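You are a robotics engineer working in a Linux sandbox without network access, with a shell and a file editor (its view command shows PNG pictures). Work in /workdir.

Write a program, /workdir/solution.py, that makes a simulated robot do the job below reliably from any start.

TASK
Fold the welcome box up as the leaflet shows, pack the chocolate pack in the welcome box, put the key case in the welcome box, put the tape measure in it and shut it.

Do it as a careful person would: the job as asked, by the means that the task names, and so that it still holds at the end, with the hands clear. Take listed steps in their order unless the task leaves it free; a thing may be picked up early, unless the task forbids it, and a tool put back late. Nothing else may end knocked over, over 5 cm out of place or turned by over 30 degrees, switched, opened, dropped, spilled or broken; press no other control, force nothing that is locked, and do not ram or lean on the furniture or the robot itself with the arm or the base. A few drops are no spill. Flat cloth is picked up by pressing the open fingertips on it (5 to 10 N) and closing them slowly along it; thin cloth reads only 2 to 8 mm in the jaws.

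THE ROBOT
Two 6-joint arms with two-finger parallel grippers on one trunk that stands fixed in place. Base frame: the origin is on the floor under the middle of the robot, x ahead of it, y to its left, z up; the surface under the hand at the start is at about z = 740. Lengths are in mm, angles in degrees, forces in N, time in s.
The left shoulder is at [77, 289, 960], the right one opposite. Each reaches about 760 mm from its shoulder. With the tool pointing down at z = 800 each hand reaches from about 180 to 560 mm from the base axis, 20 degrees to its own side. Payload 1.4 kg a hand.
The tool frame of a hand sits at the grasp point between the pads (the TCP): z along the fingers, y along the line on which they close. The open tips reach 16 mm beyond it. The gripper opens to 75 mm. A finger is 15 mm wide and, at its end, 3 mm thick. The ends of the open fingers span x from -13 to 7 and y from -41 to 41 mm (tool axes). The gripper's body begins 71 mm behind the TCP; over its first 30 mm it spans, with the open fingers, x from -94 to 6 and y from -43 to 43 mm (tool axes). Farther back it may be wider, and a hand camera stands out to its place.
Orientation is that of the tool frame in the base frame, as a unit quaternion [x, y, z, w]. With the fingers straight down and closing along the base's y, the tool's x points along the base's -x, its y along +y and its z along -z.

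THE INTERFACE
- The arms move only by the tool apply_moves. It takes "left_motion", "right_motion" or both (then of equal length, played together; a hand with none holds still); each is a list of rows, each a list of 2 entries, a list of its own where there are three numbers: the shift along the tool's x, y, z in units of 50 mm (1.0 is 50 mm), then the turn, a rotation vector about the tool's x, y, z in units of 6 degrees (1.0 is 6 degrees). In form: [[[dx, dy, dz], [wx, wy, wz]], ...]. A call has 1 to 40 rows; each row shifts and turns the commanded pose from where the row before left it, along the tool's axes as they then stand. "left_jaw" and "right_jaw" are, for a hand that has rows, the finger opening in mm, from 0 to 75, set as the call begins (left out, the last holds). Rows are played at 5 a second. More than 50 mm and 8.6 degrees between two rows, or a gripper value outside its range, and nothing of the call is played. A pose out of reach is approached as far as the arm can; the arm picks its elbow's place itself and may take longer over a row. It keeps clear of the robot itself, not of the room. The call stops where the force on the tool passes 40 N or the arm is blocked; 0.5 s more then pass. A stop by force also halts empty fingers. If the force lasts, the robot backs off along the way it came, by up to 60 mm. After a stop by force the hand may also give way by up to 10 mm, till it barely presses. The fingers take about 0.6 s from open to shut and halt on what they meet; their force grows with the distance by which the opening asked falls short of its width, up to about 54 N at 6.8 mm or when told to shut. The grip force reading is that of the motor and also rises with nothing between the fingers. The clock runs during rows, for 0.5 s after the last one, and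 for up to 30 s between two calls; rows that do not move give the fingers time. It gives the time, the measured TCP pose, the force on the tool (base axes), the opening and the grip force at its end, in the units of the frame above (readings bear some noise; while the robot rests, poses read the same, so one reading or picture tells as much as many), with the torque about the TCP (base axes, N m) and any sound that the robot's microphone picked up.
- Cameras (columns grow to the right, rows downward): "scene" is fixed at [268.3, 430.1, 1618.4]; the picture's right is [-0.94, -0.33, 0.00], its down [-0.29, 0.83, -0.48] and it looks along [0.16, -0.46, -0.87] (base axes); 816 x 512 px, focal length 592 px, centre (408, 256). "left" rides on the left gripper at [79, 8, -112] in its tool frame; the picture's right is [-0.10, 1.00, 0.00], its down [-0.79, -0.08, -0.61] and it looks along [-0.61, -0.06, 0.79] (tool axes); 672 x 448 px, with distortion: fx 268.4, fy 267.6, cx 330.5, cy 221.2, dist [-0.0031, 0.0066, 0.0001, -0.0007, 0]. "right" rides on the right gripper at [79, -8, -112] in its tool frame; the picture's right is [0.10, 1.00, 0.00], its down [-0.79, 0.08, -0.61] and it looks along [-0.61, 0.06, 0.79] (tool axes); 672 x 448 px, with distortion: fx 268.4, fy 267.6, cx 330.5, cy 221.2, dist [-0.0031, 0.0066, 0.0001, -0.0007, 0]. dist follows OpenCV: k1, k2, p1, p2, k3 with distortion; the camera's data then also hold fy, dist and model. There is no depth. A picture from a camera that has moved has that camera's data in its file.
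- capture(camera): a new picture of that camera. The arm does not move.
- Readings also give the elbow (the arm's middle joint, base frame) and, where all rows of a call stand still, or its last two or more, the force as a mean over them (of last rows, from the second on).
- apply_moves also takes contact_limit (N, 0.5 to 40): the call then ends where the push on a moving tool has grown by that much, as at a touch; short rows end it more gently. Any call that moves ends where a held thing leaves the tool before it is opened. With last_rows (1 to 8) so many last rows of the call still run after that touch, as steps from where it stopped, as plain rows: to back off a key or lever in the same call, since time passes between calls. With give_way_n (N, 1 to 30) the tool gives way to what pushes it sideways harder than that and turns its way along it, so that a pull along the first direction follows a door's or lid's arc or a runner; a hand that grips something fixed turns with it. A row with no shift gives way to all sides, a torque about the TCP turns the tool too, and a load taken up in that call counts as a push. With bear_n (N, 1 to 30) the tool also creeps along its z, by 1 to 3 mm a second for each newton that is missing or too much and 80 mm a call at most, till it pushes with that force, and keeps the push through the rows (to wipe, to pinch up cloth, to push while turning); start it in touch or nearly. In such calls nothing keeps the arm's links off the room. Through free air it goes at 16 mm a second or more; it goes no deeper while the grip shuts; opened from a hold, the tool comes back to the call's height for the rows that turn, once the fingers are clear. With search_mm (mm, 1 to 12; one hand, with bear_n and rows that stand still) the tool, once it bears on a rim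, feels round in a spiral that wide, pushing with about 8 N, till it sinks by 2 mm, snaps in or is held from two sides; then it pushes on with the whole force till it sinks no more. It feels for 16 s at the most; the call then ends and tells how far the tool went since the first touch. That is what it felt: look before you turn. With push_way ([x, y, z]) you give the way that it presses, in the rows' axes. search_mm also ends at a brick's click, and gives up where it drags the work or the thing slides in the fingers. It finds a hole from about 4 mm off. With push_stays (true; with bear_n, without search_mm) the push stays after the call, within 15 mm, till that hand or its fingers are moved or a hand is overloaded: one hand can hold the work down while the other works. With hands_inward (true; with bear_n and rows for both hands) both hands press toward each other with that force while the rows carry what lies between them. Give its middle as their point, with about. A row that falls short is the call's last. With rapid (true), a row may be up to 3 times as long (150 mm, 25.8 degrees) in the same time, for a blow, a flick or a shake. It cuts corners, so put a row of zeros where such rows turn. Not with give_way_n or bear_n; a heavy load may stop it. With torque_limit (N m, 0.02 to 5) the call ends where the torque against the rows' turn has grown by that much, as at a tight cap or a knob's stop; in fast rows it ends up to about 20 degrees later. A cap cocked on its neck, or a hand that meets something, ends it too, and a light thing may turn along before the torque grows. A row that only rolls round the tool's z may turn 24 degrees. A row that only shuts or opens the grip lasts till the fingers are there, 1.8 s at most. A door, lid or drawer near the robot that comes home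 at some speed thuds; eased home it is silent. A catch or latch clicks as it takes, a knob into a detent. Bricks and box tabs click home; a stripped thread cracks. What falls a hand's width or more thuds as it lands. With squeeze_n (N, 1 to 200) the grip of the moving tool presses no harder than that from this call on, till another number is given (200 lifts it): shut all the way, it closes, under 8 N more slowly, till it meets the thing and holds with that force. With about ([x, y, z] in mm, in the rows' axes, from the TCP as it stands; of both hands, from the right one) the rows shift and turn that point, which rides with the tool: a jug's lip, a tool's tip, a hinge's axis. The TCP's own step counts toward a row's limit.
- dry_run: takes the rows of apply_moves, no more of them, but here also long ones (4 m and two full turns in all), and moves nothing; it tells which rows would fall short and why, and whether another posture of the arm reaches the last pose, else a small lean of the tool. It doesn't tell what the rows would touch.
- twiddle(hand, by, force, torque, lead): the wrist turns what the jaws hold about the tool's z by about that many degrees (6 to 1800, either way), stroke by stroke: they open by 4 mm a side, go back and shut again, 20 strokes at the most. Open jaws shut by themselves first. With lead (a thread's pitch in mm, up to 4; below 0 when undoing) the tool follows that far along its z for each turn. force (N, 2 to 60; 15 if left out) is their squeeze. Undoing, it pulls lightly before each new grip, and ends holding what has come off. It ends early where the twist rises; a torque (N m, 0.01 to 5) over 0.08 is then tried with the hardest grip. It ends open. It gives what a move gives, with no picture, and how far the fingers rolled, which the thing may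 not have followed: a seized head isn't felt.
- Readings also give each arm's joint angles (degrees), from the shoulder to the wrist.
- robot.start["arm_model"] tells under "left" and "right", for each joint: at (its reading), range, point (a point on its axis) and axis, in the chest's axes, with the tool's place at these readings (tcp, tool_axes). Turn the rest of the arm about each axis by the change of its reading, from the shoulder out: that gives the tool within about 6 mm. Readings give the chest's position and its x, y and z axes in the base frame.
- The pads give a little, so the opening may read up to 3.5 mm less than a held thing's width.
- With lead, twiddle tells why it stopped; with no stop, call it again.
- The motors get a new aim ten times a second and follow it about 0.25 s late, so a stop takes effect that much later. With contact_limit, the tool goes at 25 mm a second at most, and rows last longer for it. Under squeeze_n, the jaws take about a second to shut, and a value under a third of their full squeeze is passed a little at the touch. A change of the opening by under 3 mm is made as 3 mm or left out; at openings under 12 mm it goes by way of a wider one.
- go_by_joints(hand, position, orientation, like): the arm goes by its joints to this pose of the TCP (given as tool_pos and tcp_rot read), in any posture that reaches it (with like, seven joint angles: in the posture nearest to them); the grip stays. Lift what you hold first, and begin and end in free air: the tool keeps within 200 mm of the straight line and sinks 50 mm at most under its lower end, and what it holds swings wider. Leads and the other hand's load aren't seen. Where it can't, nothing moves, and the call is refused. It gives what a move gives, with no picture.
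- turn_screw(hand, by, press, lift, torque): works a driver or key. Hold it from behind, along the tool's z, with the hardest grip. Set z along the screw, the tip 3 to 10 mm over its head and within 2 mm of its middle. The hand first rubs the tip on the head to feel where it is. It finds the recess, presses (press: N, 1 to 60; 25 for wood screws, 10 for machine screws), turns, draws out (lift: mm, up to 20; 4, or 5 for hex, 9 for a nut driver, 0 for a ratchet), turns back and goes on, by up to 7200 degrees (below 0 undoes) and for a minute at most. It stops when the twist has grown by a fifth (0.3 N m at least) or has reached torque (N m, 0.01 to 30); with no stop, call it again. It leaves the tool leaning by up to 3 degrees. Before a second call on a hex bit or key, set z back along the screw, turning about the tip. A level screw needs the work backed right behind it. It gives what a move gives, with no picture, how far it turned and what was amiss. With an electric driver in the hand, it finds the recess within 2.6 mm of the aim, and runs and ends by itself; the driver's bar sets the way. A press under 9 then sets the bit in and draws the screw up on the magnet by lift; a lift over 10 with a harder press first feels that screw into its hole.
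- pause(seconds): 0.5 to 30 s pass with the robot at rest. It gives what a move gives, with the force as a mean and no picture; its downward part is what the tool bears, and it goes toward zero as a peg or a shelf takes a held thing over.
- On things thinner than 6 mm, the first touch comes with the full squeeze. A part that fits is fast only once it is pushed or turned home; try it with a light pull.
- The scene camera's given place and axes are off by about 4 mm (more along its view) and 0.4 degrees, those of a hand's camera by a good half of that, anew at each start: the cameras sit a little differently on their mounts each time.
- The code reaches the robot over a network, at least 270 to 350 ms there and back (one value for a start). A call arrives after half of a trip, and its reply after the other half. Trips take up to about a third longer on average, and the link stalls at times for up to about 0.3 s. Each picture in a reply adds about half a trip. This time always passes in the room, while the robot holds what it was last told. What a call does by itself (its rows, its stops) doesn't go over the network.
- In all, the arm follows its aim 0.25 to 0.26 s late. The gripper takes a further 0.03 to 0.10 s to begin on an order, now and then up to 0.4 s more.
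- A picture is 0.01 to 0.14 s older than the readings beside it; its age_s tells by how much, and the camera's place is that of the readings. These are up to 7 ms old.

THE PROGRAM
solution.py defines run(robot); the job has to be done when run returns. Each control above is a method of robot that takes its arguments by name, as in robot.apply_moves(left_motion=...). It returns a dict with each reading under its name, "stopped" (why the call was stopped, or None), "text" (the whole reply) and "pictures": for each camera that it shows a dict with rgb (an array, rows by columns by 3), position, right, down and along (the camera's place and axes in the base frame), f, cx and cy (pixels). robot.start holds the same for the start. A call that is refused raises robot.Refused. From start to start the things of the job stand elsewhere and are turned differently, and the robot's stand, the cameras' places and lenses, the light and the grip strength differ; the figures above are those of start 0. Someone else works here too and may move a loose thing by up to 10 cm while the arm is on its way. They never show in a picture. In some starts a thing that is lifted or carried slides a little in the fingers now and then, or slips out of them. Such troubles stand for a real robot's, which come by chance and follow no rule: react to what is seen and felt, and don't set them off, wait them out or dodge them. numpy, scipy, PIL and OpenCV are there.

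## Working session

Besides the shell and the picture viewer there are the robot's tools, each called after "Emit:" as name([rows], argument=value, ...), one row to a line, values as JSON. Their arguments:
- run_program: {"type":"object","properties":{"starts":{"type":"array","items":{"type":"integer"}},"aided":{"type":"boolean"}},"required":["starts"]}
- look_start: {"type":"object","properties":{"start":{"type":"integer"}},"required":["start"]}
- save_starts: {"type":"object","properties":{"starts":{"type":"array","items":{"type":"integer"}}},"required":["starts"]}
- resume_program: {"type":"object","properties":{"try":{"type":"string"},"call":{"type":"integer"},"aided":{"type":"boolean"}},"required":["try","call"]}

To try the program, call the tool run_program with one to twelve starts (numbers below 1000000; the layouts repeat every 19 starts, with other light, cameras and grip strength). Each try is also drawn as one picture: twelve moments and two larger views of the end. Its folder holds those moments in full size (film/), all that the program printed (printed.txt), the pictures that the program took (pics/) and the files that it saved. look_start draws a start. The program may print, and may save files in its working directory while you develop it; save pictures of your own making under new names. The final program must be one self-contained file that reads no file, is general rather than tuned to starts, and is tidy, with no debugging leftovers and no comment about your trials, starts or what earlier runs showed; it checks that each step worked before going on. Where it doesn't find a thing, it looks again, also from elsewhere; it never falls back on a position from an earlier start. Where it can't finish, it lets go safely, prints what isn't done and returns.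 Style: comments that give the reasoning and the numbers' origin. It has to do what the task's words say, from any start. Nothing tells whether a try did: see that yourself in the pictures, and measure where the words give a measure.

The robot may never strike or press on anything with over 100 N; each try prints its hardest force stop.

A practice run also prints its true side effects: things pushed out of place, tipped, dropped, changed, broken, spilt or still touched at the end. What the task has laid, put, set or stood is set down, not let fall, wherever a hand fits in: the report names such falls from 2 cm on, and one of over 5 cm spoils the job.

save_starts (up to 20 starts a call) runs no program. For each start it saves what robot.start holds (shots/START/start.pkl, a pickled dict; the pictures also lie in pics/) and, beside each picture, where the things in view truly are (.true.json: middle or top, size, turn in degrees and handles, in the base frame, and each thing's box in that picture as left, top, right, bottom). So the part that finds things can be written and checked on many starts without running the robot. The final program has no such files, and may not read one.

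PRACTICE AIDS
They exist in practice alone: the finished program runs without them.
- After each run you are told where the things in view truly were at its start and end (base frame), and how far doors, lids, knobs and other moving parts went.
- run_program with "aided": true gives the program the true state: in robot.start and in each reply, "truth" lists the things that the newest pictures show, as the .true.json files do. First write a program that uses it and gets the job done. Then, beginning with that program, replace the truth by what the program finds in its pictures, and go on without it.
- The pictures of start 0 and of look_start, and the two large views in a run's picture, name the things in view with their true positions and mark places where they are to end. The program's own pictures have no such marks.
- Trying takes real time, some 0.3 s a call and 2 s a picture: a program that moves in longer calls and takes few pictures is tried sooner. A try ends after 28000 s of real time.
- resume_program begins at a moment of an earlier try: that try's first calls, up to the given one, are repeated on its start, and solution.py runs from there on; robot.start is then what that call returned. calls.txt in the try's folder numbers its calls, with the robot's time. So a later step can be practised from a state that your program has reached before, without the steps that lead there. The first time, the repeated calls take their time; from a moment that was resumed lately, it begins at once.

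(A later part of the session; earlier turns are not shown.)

```bash
cd /workdir; cat dev/p/45_fingers.py dev/p/55_frames.py; cat dev/p/20_arm.py; ls runs/103_start1026/pics | grep png | tr '\n' ' '; sed -n 1,6p runs/103_start1026/calls.txt | cut -c1-250
```

```text
def fit_fingers(picture):
    """How far a hand's camera sits from its nominal mount, from the outline of its open fingers; None if unclear."""
    mount = CAMERA_MOUNT[picture.name]
    ends = np.array([np.array([a, b]) * [1, side, 1] for a, b in FINGER_OUTLINE for side in (1, -1)])
    shares = np.linspace(0.15, 0.85, 8)[:, None, None]
    points = (ends[:, 0] + shares * (ends[:, 1] - ends[:, 0])).reshape(-1, 3)
    ahead = (ends[:, 0] + (shares + 0.05) * (ends[:, 1] - ends[:, 0])).reshape(-1, 3)

    def pixels(shift, places=points):
        return picture.pixels(carry(inv(pose(shift) @ mount), places))

    tangent = pixels(np.zeros(3), ahead) - pixels(np.zeros(3))
    across = tangent[:, ::-1] * [1, -1] / np.linalg.norm(tangent, axis=1, keepdims=True)
    offsets = np.arange(-32, 32.1, 0.25)
    colours = picture.sample(picture.rgb, pixels(np.zeros(3))[:, None] + offsets[None, :, None] * across[:, None])
    sharp = np.linalg.norm(np.gradient(colours, axis=1), axis=2)
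    sharp /= sharp.max(1, keepdims=True) + 2
    # Search the mount's tolerance for the shift that lays the most outline on sharp edges: coarse, then fine.
    shift, rows = np.zeros(3), np.arange(len(points))
    for step in (1.0, 0.25, 0.06):
        grid = np.stack(np.meshgrid(*[np.arange(-7, 8) * step] * 3), -1).reshape(-1, 3)
        base = ((pixels(shift) - pixels(np.zeros(3))) * across).sum(1)
        J = np.stack([((pixels(shift + e) - pixels(shift)) * across).sum(1) for e in np.eye(3)])
        index = np.clip(np.round((base + grid @ J + 32) * 4).astype(int), 0, len(offsets) - 1)
        score = ndimage.gaussian_filter1d(sharp, 4 * step + 1, axis=1)[rows, index].mean(1)
        shift = shift + grid[score.argmax()]
    return shift if score.max() > 0.45 else None


# ---------------------------------------------------------------- poses tied to the box

def place_of(B):
    return np.array([B[0, 3], B[1, 3], np.degrees(np.arctan2(B[1, 0], B[0, 0]))])


def box_at(place):
    return pose([place[0], place[1], TABLE], turn([0, 0, place[2]]))


def sided(hand, point, yaw=0.0, pitch=0.0, elevation=90.0):
    """The tips at `point`. The figures are those for the left hand; for the right one they are mirrored."""
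    side = SIDE[hand]
    return tip_at([point[0], side * point[1], point[2]], attitude(side * yaw, pitch, side * (elevation - 90)))


def inbox(rig, hand, *figures):
    return rig.belief.box() @ sided(hand, *figures)


def box_vector(rig, hand, vector):
    return rig.belief.box()[:3, :3] @ (np.asarray(vector, float) * [1, SIDE[hand], 1])


def lid_frame(lid, back=90.0):
    """In the box's frame: the origin on the lid's crease, z along the lid and x out of its outer face."""
    return pose([HALF_DEPTH, 0, CARD / 2], turn([0, 90 - back, 0])) @ pose([0, 0, WALL], turn([0, -lid, 0]))


def on_front(rig, hand, front, height=50.0):
    """The jaws astride the front wall. The hand leans to its own side, which keeps its wrist off the tuck flap."""
    return rig.belief.box() @ pose([-HALF_DEPTH, 0, CARD / 2], turn([0, front - 90, 0])) @ sided(hand, (0, 52, height), -90, 50)


def on_wing(rig, hand, wing, lid, back=90.0, radius=20.0, along=45.0):
    """The jaws astride a wing, `radius` from its crease. The wrist cannot turn back far enough to lie along a flat one."""
    point = (-radius * sind(wing), 92.5 + radius * cosd(wing), along)
    return rig.belief.box() @ lid_frame(lid, back) @ sided(hand, point, max(wing, 24) - 90, 58)


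# Where the hands look at the box from: the tips in mm from the box's middle, then yaw and pitch. From BESIDE, which is
# clear of the box in any state, a camera sees the box between its fingers; the hands wait there between the steps.
BESIDE, ABOVE, ASIDE = ((-70, 235, 240), -60, 36), ((-40, 140, 280), -70, 14), ((-30, 280, 270), -80, 36)
LOW = ((-20, 215, 120), -85, 45)


def lookout(rig, hand, figures=BESIDE):
    return rig.eased(hand, pose(rig.belief.box()[:3, 3]) @ sided(hand, *figures), 4)


def expected_box(rig, views):
    """A fit that starts from what the steps so far should have made of the box."""
    fixed, covered = [], []
    for hand in filter(rig.locked, HANDS):
        covered += [f"{hand} {panel}" for panel in ("front ear", "back ear", "inner")]
        fixed += covered + [f"{hand} outer", f"{hand} top", "front", "back"]
    angles = {**rig.angles, **dict.fromkeys(fixed, 89.6)}
    if sum(map(rig.locked, HANDS)) == 1:
        angles.update(front=88, back=88)
    part = Belief.PART["box"]
    fit = BoxFit(views, rig.belief.mean[part], angles, np.sqrt(np.diag(rig.belief.cov)[part]) + 2, fixed, covered)
    return fit, {**rig.seen, **{name: angles[name] for name in fixed}}


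def inspect(rig, first=BESIDE):
    """Learn the box's place and the angles of its creases, from more and more sides while there is doubt. Gives the views."""
    views = []
    for figures in (first, ABOVE, ASIDE):
        rig.travel({hand: lookout(rig, hand, figures) for hand in HANDS}, jaws=dict.fromkeys(HANDS, 75), squeeze_n=200, wait=1)
        rig.regain()
        views += [rig.view(name) for name in HANDS + ("scene",) * (figures is ASIDE)]
        fit, earlier = expected_box(rig, views)
        if fit.follow():
            break
        if figures is not first:
            fit.search(earlier)
            if fit.share > 0.7:
                break
    inspected(rig, fit, views)  # dev
    if fit.share < 0.6:
        raise GiveUp("finding the box again")
    rig.belief.box_seen(fit.state[:3], fit.cov[:3, :3])
    rig.angles.update(fit.angles(fit.state))
    rig.seen = dict(rig.angles)
    for view in views[:2]:
        note_items(rig, view, 0.75)
    if figures is not BESIDE:
        rig.travel({hand: lookout(rig, hand) for hand in HANDS})
    return views


def back_off(rig):
    """After a snag: let go, and draw each hand back along its fingers and up.

    The upper hand goes first. One that holds the box down goes last, or the other might take the light box along."""
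    holder, rig.holder, rig.bearing = rig.holder, None, dict.fromkeys(HANDS, TIP)
    rig.move({}, push={hand: -14 * UP * (hand == holder) for hand in HANDS})
    rig.move({}, jaws={h: min(75, rig.width(h) + 14) for h in HANDS if h != holder}, wait=3, squeeze_n=200)
    for hand in sorted(HANDS, key=lambda h: (h == holder, -carry(rig.goal[h], [0, 0, -150])[2])):
        if hand == holder:
            rig.move({}, push={hand: np.zeros(3)})
        T = rig.goal[hand]
        if np.linalg.norm(gap(T, lookout(rig, hand))[:3]) > 40:
            rise = max(TABLE + 250 - T[2, 3], 0)
            drawn = [T @ pose([0, 0, -d]) for d in (25, 50, 75)]
            above = [pose(t * max(rise + 75 * T[2, 2], 0) * UP) @ drawn[-1] for t in (0.3, 0.6, 1)]
            rig.move({hand: [rig.eased(hand, P, 4) for P in drawn + above]}, 100)
            rig.travel({hand: lookout(rig, hand)})


# ---------------------------------------------------------------- the arms and their hidden errors

JOINTS = [0, 1, 3, 4, 5, 6]     # the third of the seven listed joints is a fixed dummy
# What a joint lags behind its aim through friction (degrees), as measured in free moves.
JOINT_LAG = np.array([0.08, 0.40, 0.40, 0.28, 0.24, 0.22])
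# How far a joint gives per N m (degrees); the readings' torque against the lag shows 80 and 10 N m per radian.
JOINT_GIVE = np.degrees(1 / np.array([80, 80, 80, 10, 10, 10]))
# Spread of an arm's hidden errors: joint zeros, mount of the arm, mount of the hand, sag per N m.
ARM_SPREAD = np.r_[[1.2, 2.5, 2.5, 2.5, 1.5, 2.5], [5] * 3, [0.7] * 3, [2] * 3, [0.5] * 3, [0.01, 0.15, 0.2, 0.6, 0.6, 0.6]]
ARM_STATES = len(ARM_SPREAD)


class Arm:
    """Kinematics of one arm. `errors` turn what the motors read into where the hand truly is."""

    def __init__(self, model, chest):
        self.zero = np.array(model["at"])[JOINTS]
        self.limits = np.array(model["range"], float)[JOINTS]
        self.limits[2, 0] = 36      # nearer to full stretch than 33 degrees at the elbow, the arm shakes and falls short
        self.points = carry(chest, np.array(model["point"])[JOINTS])
        self.axes = np.array([unit(chest[:3, :3] @ a) for a in np.array(model["axis"])[JOINTS]])
        self.tool = chest @ pose(model["tcp"], Rotation.from_matrix(np.array(model["tool_axes"]).T).as_matrix())

    def forward(self, q):
        """The tool's pose and each joint's point and axis."""
        R, t, points, axes = np.eye(3), np.zeros(3), [], []
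        for point, axis, angle in zip(self.points, self.axes, q - self.zero):
            points.append(R @ point + t)
            axes.append(R @ axis)
            step = turn(axis * angle)
            t, R = t + R @ (point - step @ point), R @ step
        return pose(t, R) @ self.tool, np.array(points), np.array(axes)

    def inverse(self, T, q):
        """Joint angles for a pose, starting from q, and their distance from the nearest stop (below 0: out of reach)."""
        q = np.array(q, float)
        for _ in range(40):
            now, points, axes = self.forward(q)
            miss = np.r_[T[:3, 3] - now[:3, 3], 200 * np.radians(turn_of(T[:3, :3] @ now[:3, :3].T))]
            if miss @ miss < 4e-4:
                return q, min((q - self.limits[:, 0]).min(), (self.limits[:, 1] - q).min())
            J = np.vstack([np.cross(axes, now[:3, 3] - points).T, 200 * axes.T])
            step = np.degrees(np.linalg.solve(J.T @ J + 4 * np.eye(6), J.T @ miss))
            q += step * min(1, 20 / abs(step).max())
            q[5] = (q[5] + 180) % 360 - 180
        return q, -99.0

    def giving(self, q, on_tool=TIP):
        """How far the command must lead each joint (degrees) per newton that a point of the tool pushes along x, y and z."""
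        T, points, axes = self.forward(q)
        return JOINT_GIVE[:, None] * np.cross(axes, carry(T, on_tool) - points) / 1000

    def weight(self, q):
        """Rough torque of the arm's own weight at each joint (N m), from guessed link masses."""
        T, p, axes = self.forward(q)
        masses = np.array([0, 1.4, 1.0, 0.45, 0.4, 0.7])
        middles = np.array([p[0], (p[1] + p[2]) / 2, (p[2] + p[3]) / 2, p[4], p[5], 0.8 * p[5] + 0.2 * T[:3, 3]])
        levers = np.array([masses[i:] @ (middles[i:] - p[i]) for i in range(6)])
        return (np.cross(levers, [0, 0, -9.81e-3]) * axes).sum(1)

    def mount(self, errors):
        return pose(self.points[0]) @ small(errors[6:12]) @ pose(-self.points[0])

    def true_pose(self, q, errors, weight=None):
        weight = self.weight(q) if weight is None else weight
        return self.mount(errors) @ self.forward(q + errors[:6] + errors[18:] * weight)[0] @ small(errors[12:18])

    def aim(self, T, q, errors):
        """The motor angles that truly bring the hand to T, and their distance from the stops."""
        bent, reach = self.inverse(inv(self.mount(errors)) @ T @ inv(small(errors[12:18])), q + errors[:6])
        q = bent - errors[:6]
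        q = q - errors[18:] * self.weight(q)
        return q, -99.0 if reach == -99.0 else min((q - self.limits[:, 0]).min(), (self.limits[:, 1] - q).min())


class Belief:
    """A Kalman filter over both arms' hidden errors, the scene camera's error and the box's place."""

    PART = {"left": slice(0, ARM_STATES), "right": slice(ARM_STATES, 2 * ARM_STATES),
            "scene": slice(2 * ARM_STATES, 2 * ARM_STATES + 6), "box": slice(2 * ARM_STATES + 6, 2 * ARM_STATES + 9)}

    def __init__(self):
        spread = np.r_[ARM_SPREAD, ARM_SPREAD, [4, 4, 6, 0.4, 0.4, 0.4], [30, 30, 10]]
        self.mean = np.zeros(len(spread))
        self.cov = np.diag(spread ** 2)

    def box(self, mean=None):
        """The box's frame: origin on the table under the middle of its floor, x to its back wall, y to its left."""
        x, y, yaw = (self.mean if mean is None else mean)[self.PART["box"]]
        return pose([x, y, TABLE], turn([0, 0, yaw]))

    def box_moved(self, shift, angle, to=None):
        """Forget the box's place by so many mm and degrees; `to` is where it is thought to be now."""
        part = self.PART["box"]
        self.cov[part, part] += np.diag([shift, shift, angle]) ** 2.0
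        if to is not None:
            self.mean[part] = to

    def box_seen(self, place, cov):
        part = self.PART["box"]
        self.cov[part, :], self.cov[:, part] = 0, 0
        self.mean[part], self.cov[part, part] = place, cov

    def linear(self, predict, parts):
        """A predicted pose and how it changes with the states of the named parts."""
        T = predict(self.mean)
        H = np.zeros((6, len(self.mean)))
        for part in parts:
            for i in range(self.PART[part].start, self.PART[part].stop):
                nudged = self.mean.copy()
                nudged[i] += 0.05
                H[:, i] = gap(T, predict(nudged)) / 0.05
        return T, H

    def learn(self, H, prior, change, posterior):
        """Take over a fit that moved a predicted pose by `change` and shrank its covariance to `posterior`."""
        gain = self.cov @ H.T @ np.linalg.inv(prior)
        self.mean = self.mean + gain @ change
        self.cov = self.cov - gain @ (prior - posterior) @ gain.T
        self.cov = (self.cov + self.cov.T) / 2
000_left.png 000_right.png 000_scene.png 005_scene.png 007_left.png 010_left.png 012_left.png 015_left.png 017_left.png 020_left.png 022_left.png 025_left.png 029_right.png 031_right.png 034_right.png 036_right.png 039_right.png 041_right.png 044_right.png 046_right.png 049_left.png 050_scene.png 052_left.png 055_right.png 074_right.png 077_left.png 092_left.png 094_left.png 112_left.png 125_left.png 126_right.png 165_left.png 166_right.png 190_left.png 191_right.png 200_left.png 201_right.png 210_left.png 211_right.png 232_left.png 233_right.png 235_left.png 236_right.png 257_left.png 258_right.png 260_left.png 261_right.png 274_left.png 275_right.png 327_left.png 328_right.png 382_left.png 383_right.png 438_left.png 439_right.png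 493_left.png 494_right.png 1 1.0 s go_by_joints
2 2.0 s go_by_joints
3 5.5 s apply_moves
4 5.8 s capture
5 10.2 s apply_moves
6 10.6 s capture
```

```bash
cd /workdir; cat dev/p/75_across.py; sed -n 268,335p runs/103_start1026/calls.txt | cut -c1-200 | tr '\n' ';'; grep -n -i "force\|stop" runs/103_start139/calls.txt | head; cat runs/103_start139/printed.txt
```

```text
# ---------------------------------------------------------------- folding about a crease that lies on the table

PINCH = 22.0     # how far the fingers reach over a flap's end to hold it


class Across:
    """The upright plane across a crease. w runs outward on the side of `hand`, z up; the jaws close within the plane."""

    def __init__(self, rig, hand, outward, along=0.0):
        box = rig.belief.box()
        self.hand, self.side = hand, SIDE[hand]
        self.out = box[:3, :3] @ np.array([*outward, 0.0])
        self.origin = box[:3, 3] + along * np.cross(self.out, UP) * self.side
        self.yaw = np.degrees(np.arctan2(self.out[1], self.out[0])) - 90 * self.side

    def at(self, w, z, elevation, pitch=0.0, outer=0.0):
        """The hand comes in from outside at `elevation`; the point `outer` mm toward its outer finger is at (w, z)."""
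        return tip_at(self.origin + self.force(w, z), attitude(self.yaw, pitch, self.side * (elevation - 90)),
                      TIP + [0, self.side * outer, 0])

    def force(self, w, z):
        return w * self.out + z * UP

    def polar(self, hinge, radius, angle, elevation, pitch=0.0):
        return self.at(hinge + radius * cosd(angle), CARD / 2 + radius * sind(angle), elevation, pitch)

    def arc(self, hinge, stations, moment, pitch=0.0, pull=0.0, behind=4.0):
        """Poses and pushes that swing a panel through stations of (angle, radius, elevation), the tips `behind` it."""
        poses, pushes = [], []
        for first, last in zip(stations, stations[1:]):
            count = int(np.ceil(max(abs(last[0] - first[0]) / 8, abs(last[1] - first[1]) / 40, 1)))
            for angle, radius, elevation in np.linspace(first, last, count + 1)[1:]:
                c, s = cosd(angle), sind(angle)
                poses.append(self.at(hinge + radius * c + behind * s, CARD / 2 + radius * s - behind * c, elevation, pitch))
                press = moment * min(1, angle / 18) / radius
                pushes.append(self.force(pull * c - press * s, pull * s + press * c))
        return poses, pushes


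def lift_edge(rig, plane, hinge, length, thrust, top):
    """Bend a flat flap up by `top` degrees, so that it keeps a gap for a finger.

    One finger stands on the table and thrusts against the flap's cut edge; friction then lifts the edge with it."""
    hand, half = plane.hand, 17.0
    edge = hinge + length

    def on_edge(angle):
        return plane.at(hinge + (length - angle / 10) * cosd(angle), length * sind(angle), 82 - angle / 2, 0, half)

    def push(angle):
        lift = 300 / length * min(1, angle / 16)      # an unbroken crease takes about 300 N mm
        return plane.force(-thrust * cosd(angle) - lift * sind(angle), lift * cosd(angle) - thrust * sind(angle))

    rig.travel({hand: plane.at(edge + 14, 50, 84, 0, half)}, jaws={hand: 2 * half})
    rig.move({hand: plane.at(edge + 12, 8, 84, 0, half)})
    rig.settle(hand)
    rig.move({hand: [plane.at(edge + 8, -1, 82, 0, half), plane.at(edge - 3, -1, 82, 0, half)]}, 30)
    rig.move({hand: on_edge(0)}, push={hand: plane.force(-thrust, -0.5)})
    state(rig, 'thrust', [hand])  # dev
    angles = np.linspace(0, top, 7)[1:]
    rig.move({hand: [on_edge(a) for a in angles]}, 60, push={hand: [push(a) for a in angles]})
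    state(rig, 'lifted', [hand])  # dev
    rig.wait(3)
    rig.move({hand: plane.at(edge + 20, length * sind(top), 60, 6, half)}, 100, push={hand: np.zeros(3)})
    state(rig, 'let go', [hand])  # dev


def pinch_edge(rig, plane, hinge, length):
    """Scoop up a flap whose edge stands off the table; gives the angle at which it is held."""
    hand, half, edge = plane.hand, 27.0, hinge + length
    rig.travel({hand: plane.at(edge + 24, 25, 45, 12, half + 3)}, 140, jaws={hand: 2 * half})
    rig.move({hand: [plane.at(edge + 14, 2, 40, 12, half + 3), plane.at(edge - 14, 2, 38, 12, half + 3),
                     plane.at(edge - 16, 12, 35, 12, half + 3)]}, 70)
    state(rig, 'under', [hand])  # dev
    angle = np.degrees(np.arcsin(33 / (length - PINCH)))
    rig.move({hand: plane.polar(hinge, length - PINCH, angle, 33, 12)}, 40, jaws={hand: 0}, wait=4)
    return angle


def take_flap(rig, plane, hinge, length, last, thrust, top):
    """Pinch the free end of the row of panels that ends with `last`. Gives its radius and angle about the hinge."""
    hand = plane.hand
    outward = rig.belief.box()[:3, :3].T @ plane.out
    P = panel_poses(rig.angles)[last]
    end, along = carry(P, (hinge + length - PINCH) * outward + CARD / 2 * UP), P[:3, :3] @ outward
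    radius = np.hypot(end @ outward - hinge, end[2])
    angle = np.degrees(np.arctan2(end[2], end @ outward - hinge))
    if end[2] > 36:
        slope = max(33, np.degrees(np.arctan2(along[2], along @ outward)))
        T = plane.polar(hinge, radius, angle, min(slope, 85), 12)
        rig.travel({hand: rig.eased(hand, T @ pose([0, 0, -60]))}, jaws={hand: 64})
        rig.move({hand: T}, 80)
        rig.move({}, jaws={hand: 0}, wait=4)
    else:
        radius = length - PINCH
        for attempt in range(3):
            if attempt or end[2] < 12:
                lift_edge(rig, plane, hinge, length, thrust + attempt, top + 3 * attempt)
            angle = pinch_edge(rig, plane, hinge, length)
            state(rig, 'pinch %.1f' % rig.width(hand), [hand])  # dev
            if rig.width(hand) > 1:
                break
    if rig.width(hand) < 1:
        raise Snag("the fingers missed the flap")
    return radius, angle


def swing_flap(rig, plane, hinge, radius, angles, moment=0.0):
    """Swing a pinched flap through these angles. The hand lies along it, but no flatter than the table lets it."""
    stations = [(a, radius, np.interp(a, [10, 35, 60, 88, 100], [33, 37, 58, 82, 88])) for a in angles]
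    poses, pushes = plane.arc(hinge, stations, moment, 12, 3 * (moment > 0), 0)
    rig.move({plane.hand: poses}, 120, push={plane.hand: pushes})
268 590.7 s apply_moves;269 594.5 s pause;270 596.2 s apply_moves;271 598.3 s apply_moves;272 600.1 s apply_moves;273 602.0 s apply_moves;274 603.0 s apply_moves;275 604.9 s apply_moves;276 609.0 s apply_moves;277 612.2 s apply_moves;278 613.9 s apply_moves;279 618.0 s apply_moves;280 621.2 s apply_moves;281 624.3 s apply_moves;282 624.7 s capture;283 625.2 s capture;284 629.0 s apply_moves;285 630.6 s apply_moves;286 631.9 s apply_moves;287 633.7 s apply_moves;288 637.0 s apply_moves;289 638.3 s apply_moves;290 639.3 s apply_moves;291 640.4 s apply_moves;292 642.0 s apply_moves;293 643.3 s apply_moves;294 645.3 s apply_moves;295 649.1 s pause;296 650.8 s apply_moves;297 652.9 s apply_moves;298 654.7 s apply_moves;299 656.6 s apply_moves;300 659.9 s apply_moves;301 661.1 s apply_moves;302 662.2 s apply_moves;303 663.3 s apply_moves;304 664.4 s apply_moves;305 666.0 s apply_moves;306 667.4 s apply_moves;307 669.4 s apply_moves;308 673.2 s pause;309 674.9 s apply_moves;310 677.2 s apply_moves;311 679.0 s apply_moves;312 680.9 s apply_moves;313 684.2 s apply_moves;314 685.4 s apply_moves;315 686.5 s apply_moves;316 687.6 s apply_moves;317 688.6 s apply_moves;318 690.3 s apply_moves;319 691.8 s apply_moves;320 693.8 s apply_moves;321 697.6 s pause;322 699.3 s apply_moves;323 701.4 s apply_moves;324 703.2 s apply_moves;325 705.1 s apply_moves;326 706.1 s apply_moves;327 708.0 s apply_moves;328 712.0 s apply_moves;329 715.5 s apply_moves;330 717.2 s apply_moves;331 721.3 s apply_moves;332 724.5 s apply_moves;333 727.2 s apply_moves;334 727.7 s capture;335 728.2 s capture;The box is folded, packed and shut.
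```

View /workdir/runs/103_start1026/film.png

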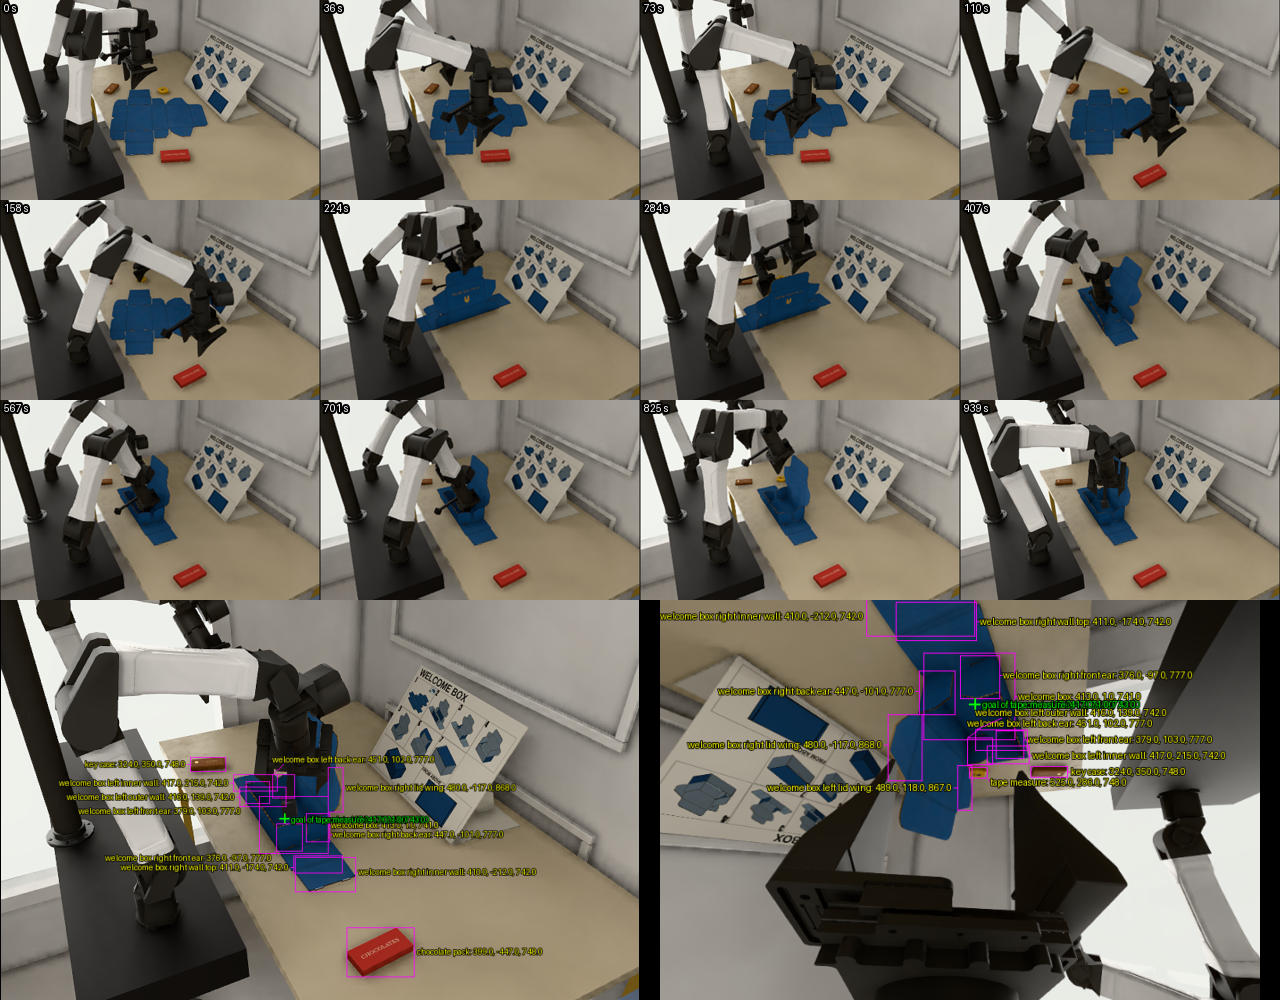

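```bash
cd /workdir; cat dev/build.sh dev/lg.sh; ls dev/*.py | head -0; sed -n 1,200p dev/dbg.py; dev/build.sh dev/stub.py; wc -l solution.py
```

```text
#!/bin/bash
# build.sh experiment.py [checkpoint.pkl ...]
cd /workdir
cat dev/p/*.py dev/dbg.py $1 > solution.py; shift
if [ -n "$1" ]; then echo "CKPT = []" >> solution.py; for c in "$@"; do echo "CKPT.append('$(base64 -w0 $c)')" >> solution.py; done; fi
python3 -m py_compile solution.py
#!/bin/bash
# lg.sh run-prefix [pattern] : short log
cd /workdir; for d in runs/$1*; do echo "== $d"; grep -v "^sight\|camera shift" $d/log.txt | grep "${2:-.}" | sed -E 's/ (L|R)(fe|be)=(8[3-9]|9[0-9])//g; s/ t0$//; s/ Lo=90 Lt=(89|9[01]) Li=(8[89]|9[01])/ L#/; s/ Ro=90 Rt=(89|9[01]) Ri=(8[89]|9[01])/ R#/; s/,74[12] / /; s/; the commanded pose is now the measured one//; s/ \(the readings are from after the stop\)//; s/STOPPED stopped in/STOP/' | cut -c1-${3:-160}; done


import pickle, base64, time, traceback
np.set_printoptions(precision=1, suppress=True, linewidth=200)
_LOG = open('log.txt', 'w')
def log(*a):
    print(*a, file=_LOG); _LOG.flush()
class Counting:
    def __init__(s, robot, n=0):
        s._r, s.n, s.start, s.Refused, s.truth, s.calls = robot, n, robot.start, robot.Refused, robot.start.get('truth'), []
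        s.known = {t['name']: t for t in s.truth or []}; s.fresh = dict.fromkeys(s.known, n)
    def __getattr__(s, name):
        f = getattr(s._r, name)
        def call(**kw):
            s.n += 1
            r = f(**kw)
            s.truth = r.get('truth') or s.truth
            for t in r.get('truth') or []: s.known[t['name']] = t; s.fresh[t['name']] = s.n
            if r.get('stopped'): log('   #%d STOPPED' % s.n, r['stopped'], r['left_force'], r['right_force'])
            ex = [l for l in r['text'].split('\n') if not l.startswith(('time_s', 'left_', 'right_', 'left joints', 'right joints', 'chest', 'taken', 'truth', 'stopped', 'stops so far'))]
            if ex and name != 'capture': log('   #%d' % s.n, ex)
            return r
        return call
_ABB = {'front wall': 'F', 'back wall': 'B', 'lid': 'lid', 'tuck flap': 'tuck'}
for _s in ('left', 'right'):
    for _a, _b in (('front ear', 'fe'), ('back ear', 'be'), ('outer wall', 'o'), ('wall top', 't'), ('inner wall', 'i'), ('lid wing', 'w')): _ABB[_s + ' ' + _a] = _s[0].upper() + _b
def truth(rig):
    tr = rig.robot.truth or []
    d = {_ABB[t['name'][12:]]: round(t['now']) for t in tr if 'now' in t}
    b = [t for t in tr if t['name'] == 'welcome box']
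    return ' '.join('%s=%d' % (k, d[k]) for k in _ABB.values() if k in d and d[k] != 0) + (' box %d,%d,%d y%d t%d' % (*b[0]['centre'], b[0]['yaw'] + 90, b[0].get('tilt', 0)) if b else '')
def vec(v, n=0): return '(' + ','.join('%.*f' % (n, x) for x in v).replace('-0,', '0,') + ')'
def _load(self, hand):
    q = self.joints(hand)
    lag = self.arms[hand].inverse(self.command[hand], q)[0] - q - self.lead[hand]
    return np.linalg.lstsq(self.arms[hand].giving(q) / JOINT_LAG[:, None], lag / JOINT_LAG, rcond=None)[0]
Rig.load = _load
def state(rig, label='', hands=HANDS):
    B = inv(rig.belief.box()); s = ''
    for h in hands:
        w = carry(B @ rig.where(h), TIP); g = carry(B @ rig.goal[h], TIP)
        s += ' %s %s d%s F%s' % (h[0].upper(), vec(w), vec(w - g), vec(B[:3, :3] @ rig.load(h), 1))
    if rig.holder: s += ' H%s' % vec(rig.force(rig.holder))
    log('#%d %s%s | %s' % (rig.robot.n, label, s, truth(rig)))
def snap(rig, label, *cams):
    for c in cams or ('scene',):
        r = rig.robot.capture(camera=c)['pictures'][c]
        cv2.imwrite('s%03d_%s_%s.png' % (rig.robot.n, label, c[0]), r['rgb'][..., ::-1])
    state(rig, label)
def checkpoint(rig, name, extra=None):
    d = {k: v for k, v in rig.__dict__.items() if k not in ('robot', 'reply', 'arms', 'belief', 'room')}
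    if hasattr(rig, 'room'): d['_room'] = {k: v for k, v in rig.room.__dict__.items() if k != 'rig'}
    d['reply'] = {k: v for k, v in rig.reply.items() if k not in ('pictures', 'truth')}
    pickle.dump(dict(d=d, arms={h: a.__dict__ for h, a in rig.arms.items()}, belief=rig.belief.__dict__, n=rig.robot.n, extra=extra, known=rig.robot.known), open('ck_%s.pkl' % name, 'wb'))
def restore(robot):
    c = min((pickle.loads(base64.b64decode(k)) for k in CKPT), key=lambda c: abs(c['d']['reply']['time_s'] - robot.start['time_s']) + abs(np.array(c['d']['reply']['left_tool_pos']) - robot.start['left_tool_pos']).sum()); rig = Rig.__new__(Rig); rig.__dict__.update(c['d'])
    rig.robot = Counting(robot, c['n']); rig.arms = {}
    rig.robot.known = {**c.get('known', {}), **rig.robot.known}; rig.robot.fresh = {**dict.fromkeys(rig.robot.known, 0), **rig.robot.fresh}
    for h, a in c['arms'].items():
        rig.arms[h] = Arm.__new__(Arm); rig.arms[h].__dict__.update(a)
    rig.belief = Belief(); rig.belief.__dict__.update(c['belief']); rig.extra = c['extra']
    if not isinstance(rig.clicks, dict):
        rig.clicks = rig.__dict__.pop('locked'); rig.rolling = 'left'; rig.__dict__.setdefault('seen', dict(rig.angles))
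        x, _, yaw = rig.begun; ahead = max(400.0, x - 45)
        rig._room = dict(nearest=max(300.0, x - 70), turned=np.array([ahead, 0, 90 if yaw > 0 else -90]), home=np.array([ahead + 5, 0, 0]))
    if hasattr(rig, '_room'): rig.room = Workspace.__new__(Workspace); rig.room.__dict__.update(rig._room, rig=rig)
    rig.__dict__.setdefault('bearing', dict.fromkeys(HANDS, TIP)); rig.room.__dict__.setdefault('failed', {n: [] for n in ITEMS})
    rig.__dict__.setdefault('cramped', False); rig.__dict__.setdefault('laid', None); rig.__dict__.setdefault('askew', {}); rig.room.__dict__.setdefault('put_right', dict.fromkeys(ITEMS, 0))
    for a in rig.arms.values(): a.limits[2, 0] = 36
    if not hasattr(rig, 'push'): rig.push = {h: np.zeros(3) for h in HANDS}
    return rig
def true_angles(rig):
    return {t['name'][12:].replace(' wall', '').replace(' flap', '').replace('wall top', 'top').replace('lid wing', 'wing'): t['now'] for t in rig.robot.truth if 'now' in t}
def true_box(rig):
    b = [t for t in rig.robot.truth if t['name'] == 'welcome box'][0]
    return pose([*b['centre'][:2], TABLE], turn([0, 0, b['yaw'] + 90]))
2672 solution.py
```

Emit:
run_program(starts=[1026,139], aided=true)

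```text
start 1026: the program ran to its end; ended at 1048 s after 479 calls; force stops 0; side effects: none; picture: runs/104_start1026/film.png
truly, at the start (base frame, mm): welcome box middle [377.0, -37.0, 741.0], turned -113.0 degrees; chocolate pack middle [398.0, -338.0, 748.0], turned -22.0 degrees; welcome box inside top [381.0, -38.0, 743.0], turned -113.0 degrees; key case middle [340.0, 260.0, 748.0], turned -136.0 degrees; tape measure middle [578.0, 116.0, 748.0], turned 88.0 degrees; welcome box left front ear middle [341.0, 116.0, 741.0], turned to -0.0 degrees (shut 90.0, open 0.0); welcome box left wall top middle [445.0, 125.0, 741.0], turned to 0.0 degrees (shut 90.0, open 0.0); welcome box left inner wall middle [460.0, 160.0, 741.0], turned to 0.0 degrees (shut 90.0, open 0.0); welcome box left outer wall middle [431.0, 90.0, 741.0], turned to -0.0 degrees (shut 90.0, open 0.0); welcome box right outer wall middle [324.0, -164.0, 741.0], turned to -0.0 degrees (shut 90.0, open 0.0); welcome box right front ear middle [243.0, -117.0, 741.0], turned to -0.0 degrees (shut 90.0, open 0.0); welcome box right wall top middle [309.0, -199.0, 741.0], turned to 0.0 degrees (shut 90.0, open 0.0); welcome box right inner wall middle [294.0, -233.0, 741.0], turned to 0.0 degrees (shut 90.0, open 0.0); welcome box right back ear middle [413.0, -189.0, 741.0], turned to 0.0 degrees (shut 90.0, open 0.0); welcome box front wall middle [291.0, 0.0, 741.0], turned to 0.0 degrees (shut 90.0, open 0.0); welcome box left back ear middle [511.0, 44.0, 741.0], turned to 0.0 degrees (shut 90.0, open 0.0)
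truly, at the end (base frame, mm): welcome box middle [418.0, 1.0, 741.0], turned -94.0 degrees; welcome box right wall top middle [411.0, -99.0, 810.0], turned to 91.2 degrees (shut 90.0, open 0.0); welcome box left wall top middle [424.0, 101.0, 811.0], turned to 90.0 degrees (shut 90.0, open 0.0); welcome box right outer wall middle [411.0, -102.0, 776.0], turned to 89.6 degrees (shut 90.0, open 0.0); welcome box left outer wall middle [425.0, 105.0, 776.0], turned to 89.6 degrees (shut 90.0, open 0.0); welcome box right lid wing middle [413.0, -89.0, 783.0], turned to 94.3 degrees (shut 90.0, open 0.0); welcome box right inner wall middle [411.0, -95.0, 776.0], turned to 88.2 degrees (shut 90.0, open 0.0); welcome box left inner wall middle [424.0, 98.0, 777.0], turned to 89.4 degrees (shut 90.0, open 0.0); welcome box lid middle [418.0, 1.0, 808.0], turned to 91.5 degrees (shut 90.0, open 0.0); welcome box front wall middle [358.0, 5.0, 776.0], turned to 89.4 degrees (shut 90.0, open 0.0); welcome box tuck flap middle [361.0, 5.0, 775.0], turned to 88.1 degrees (shut 90.0, open 0.0); welcome box back wall middle [476.0, -2.0, 776.0], turned to 90.8 degrees (shut 90.0, open 0.0)
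truly, parts that move: welcome box left front ear turns from 90 (shut) to 0 (open) degrees: -0 at the start, -17.7 to 149.5 on the way, 89.5 at the end; welcome box left wall top turns from 90 (shut) to 0 (open) degrees: 0 at the start, 0 to 93.8 on the way, 90 at the end; welcome box left inner wall turns from 90 (shut) to 0 (open) degrees: 0 at the start, -6.4 to 110.2 on the way, 89.4 at the end; welcome box left outer wall turns from 90 (shut) to 0 (open) degrees: -0 at the start, -0 to 90.4 on the way, 89.6 at the end; welcome box right outer wall turns from 90 (shut) to 0 (open) degrees: -0 at the start, -0 to 90.4 on the way, 89.6 at the end; welcome box right front ear turns from 90 (shut) to 0 (open) degrees: -0 at the start, -17.7 to 151.7 on the way, 89.5 at the end; welcome box right wall top turns from 90 (shut) to 0 (open) degrees: 0 at the start, 0 to 99.6 on the way, 91.2 at the end; welcome box right inner wall turns from 90 (shut) to 0 (open) degrees: 0 at the start, -6.9 to 99.2 on the way, 88.2 at the end
moving the chocolate pack aside: stopped in row 11 (right hand): the held thing left the tool; the commanded pose is now the measured one; looking again

start 139: the program ran to its end; ended at 1038 s after 467 calls; force stops 1, the hardest at 40 N; side effects: none; picture: runs/104_start139/film.png
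truly, at the start (base frame, mm): welcome box middle [368.0, -5.0, 741.0], turned -96.0 degrees; chocolate pack middle [411.0, -416.0, 748.0], turned -123.0 degrees; welcome box inside top [372.0, -6.0, 743.0], turned -96.0 degrees; key case middle [436.0, 300.0, 748.0], turned 118.0 degrees; tape measure middle [299.0, 187.0, 748.0], turned -18.0 degrees; welcome box left front ear middle [290.0, 130.0, 741.0], turned to -0.0 degrees (shut 90.0, open 0.0); welcome box right front ear middle [263.0, -121.0, 741.0], turned to -0.0 degrees (shut 90.0, open 0.0); welcome box front wall middle [276.0, 5.0, 741.0], turned to 0.0 degrees (shut 90.0, open 0.0); welcome box right outer wall middle [353.0, -142.0, 741.0], turned to -0.0 degrees (shut 90.0, open 0.0); welcome box left outer wall middle [383.0, 132.0, 741.0], turned to -0.0 degrees (shut 90.0, open 0.0); welcome box right wall top middle [349.0, -180.0, 741.0], turned to 0.0 degrees (shut 90.0, open 0.0); welcome box left wall top middle [387.0, 170.0, 741.0], turned to 0.0 degrees (shut 90.0, open 0.0); welcome box right inner wall middle [345.0, -217.0, 741.0], turned to 0.0 degrees (shut 90.0, open 0.0); welcome box left inner wall middle [391.0, 207.0, 741.0], turned to 0.0 degrees (shut 90.0, open 0.0); welcome box right back ear middle [446.0, -141.0, 741.0], turned to 0.0 degrees (shut 90.0, open 0.0); welcome box back wall middle [461.0, -15.0, 741.0], turned to -0.0 degrees (shut 90.0, open 0.0)
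truly, at the end (base frame, mm): welcome box right wall top middle [401.0, -93.0, 810.0], turned to 90.8 degrees (shut 90.0, open 0.0); welcome box left wall top middle [417.0, 107.0, 811.0], turned to 90.0 degrees (shut 90.0, open 0.0); welcome box right outer wall middle [400.0, -96.0, 776.0], turned to 89.6 degrees (shut 90.0, open 0.0); welcome box right lid wing middle [403.0, -83.0, 783.0], turned to 94.8 degrees (shut 90.0, open 0.0); welcome box right inner wall middle [401.0, -89.0, 776.0], turned to 88.6 degrees (shut 90.0, open 0.0); welcome box left outer wall middle [417.0, 110.0, 776.0], turned to 89.6 degrees (shut 90.0, open 0.0); welcome box left inner wall middle [417.0, 103.0, 777.0], turned to 89.4 degrees (shut 90.0, open 0.0); welcome box lid middle [409.0, 7.0, 808.0], turned to 91.5 degrees (shut 90.0, open 0.0); welcome box front wall middle [350.0, 12.0, 776.0], turned to 89.4 degrees (shut 90.0, open 0.0); welcome box tuck flap middle [353.0, 12.0, 775.0], turned to 88.1 degrees (shut 90.0, open 0.0); welcome box back wall middle [467.0, 2.0, 776.0], turned to 90.8 degrees (shut 90.0, open 0.0)
truly, parts that move: welcome box left front ear turns from 90 (shut) to 0 (open) degrees: -0 at the start, -13.6 to 153.1 on the way, 89.5 at the end; welcome box right front ear turns from 90 (shut) to 0 (open) degrees: -0 at the start, -13.6 to 152.6 on the way, 89.5 at the end; welcome box front wall turns from 90 (shut) to 0 (open) degrees: 0 at the start, 0 to 141.5 on the way, 89.4 at the end; welcome box right outer wall turns from 90 (shut) to 0 (open) degrees: -0 at the start, -0 to 90.4 on the way, 89.6 at the end; welcome box left outer wall turns from 90 (shut) to 0 (open) degrees: -0 at the start, -0 to 90.4 on the way, 89.6 at the end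; welcome box right wall top turns from 90 (shut) to 0 (open) degrees: 0 at the start, 0 to 99.7 on the way, 90.8 at the end; welcome box left wall top turns from 90 (shut) to 0 (open) degrees: 0 at the start, 0 to 93.6 on the way, 90 at the end; welcome box right inner wall turns from 90 (shut) to 0 (open) degrees: 0 at the start, -6.1 to 104.3 on the way, 88.6 at the end
```

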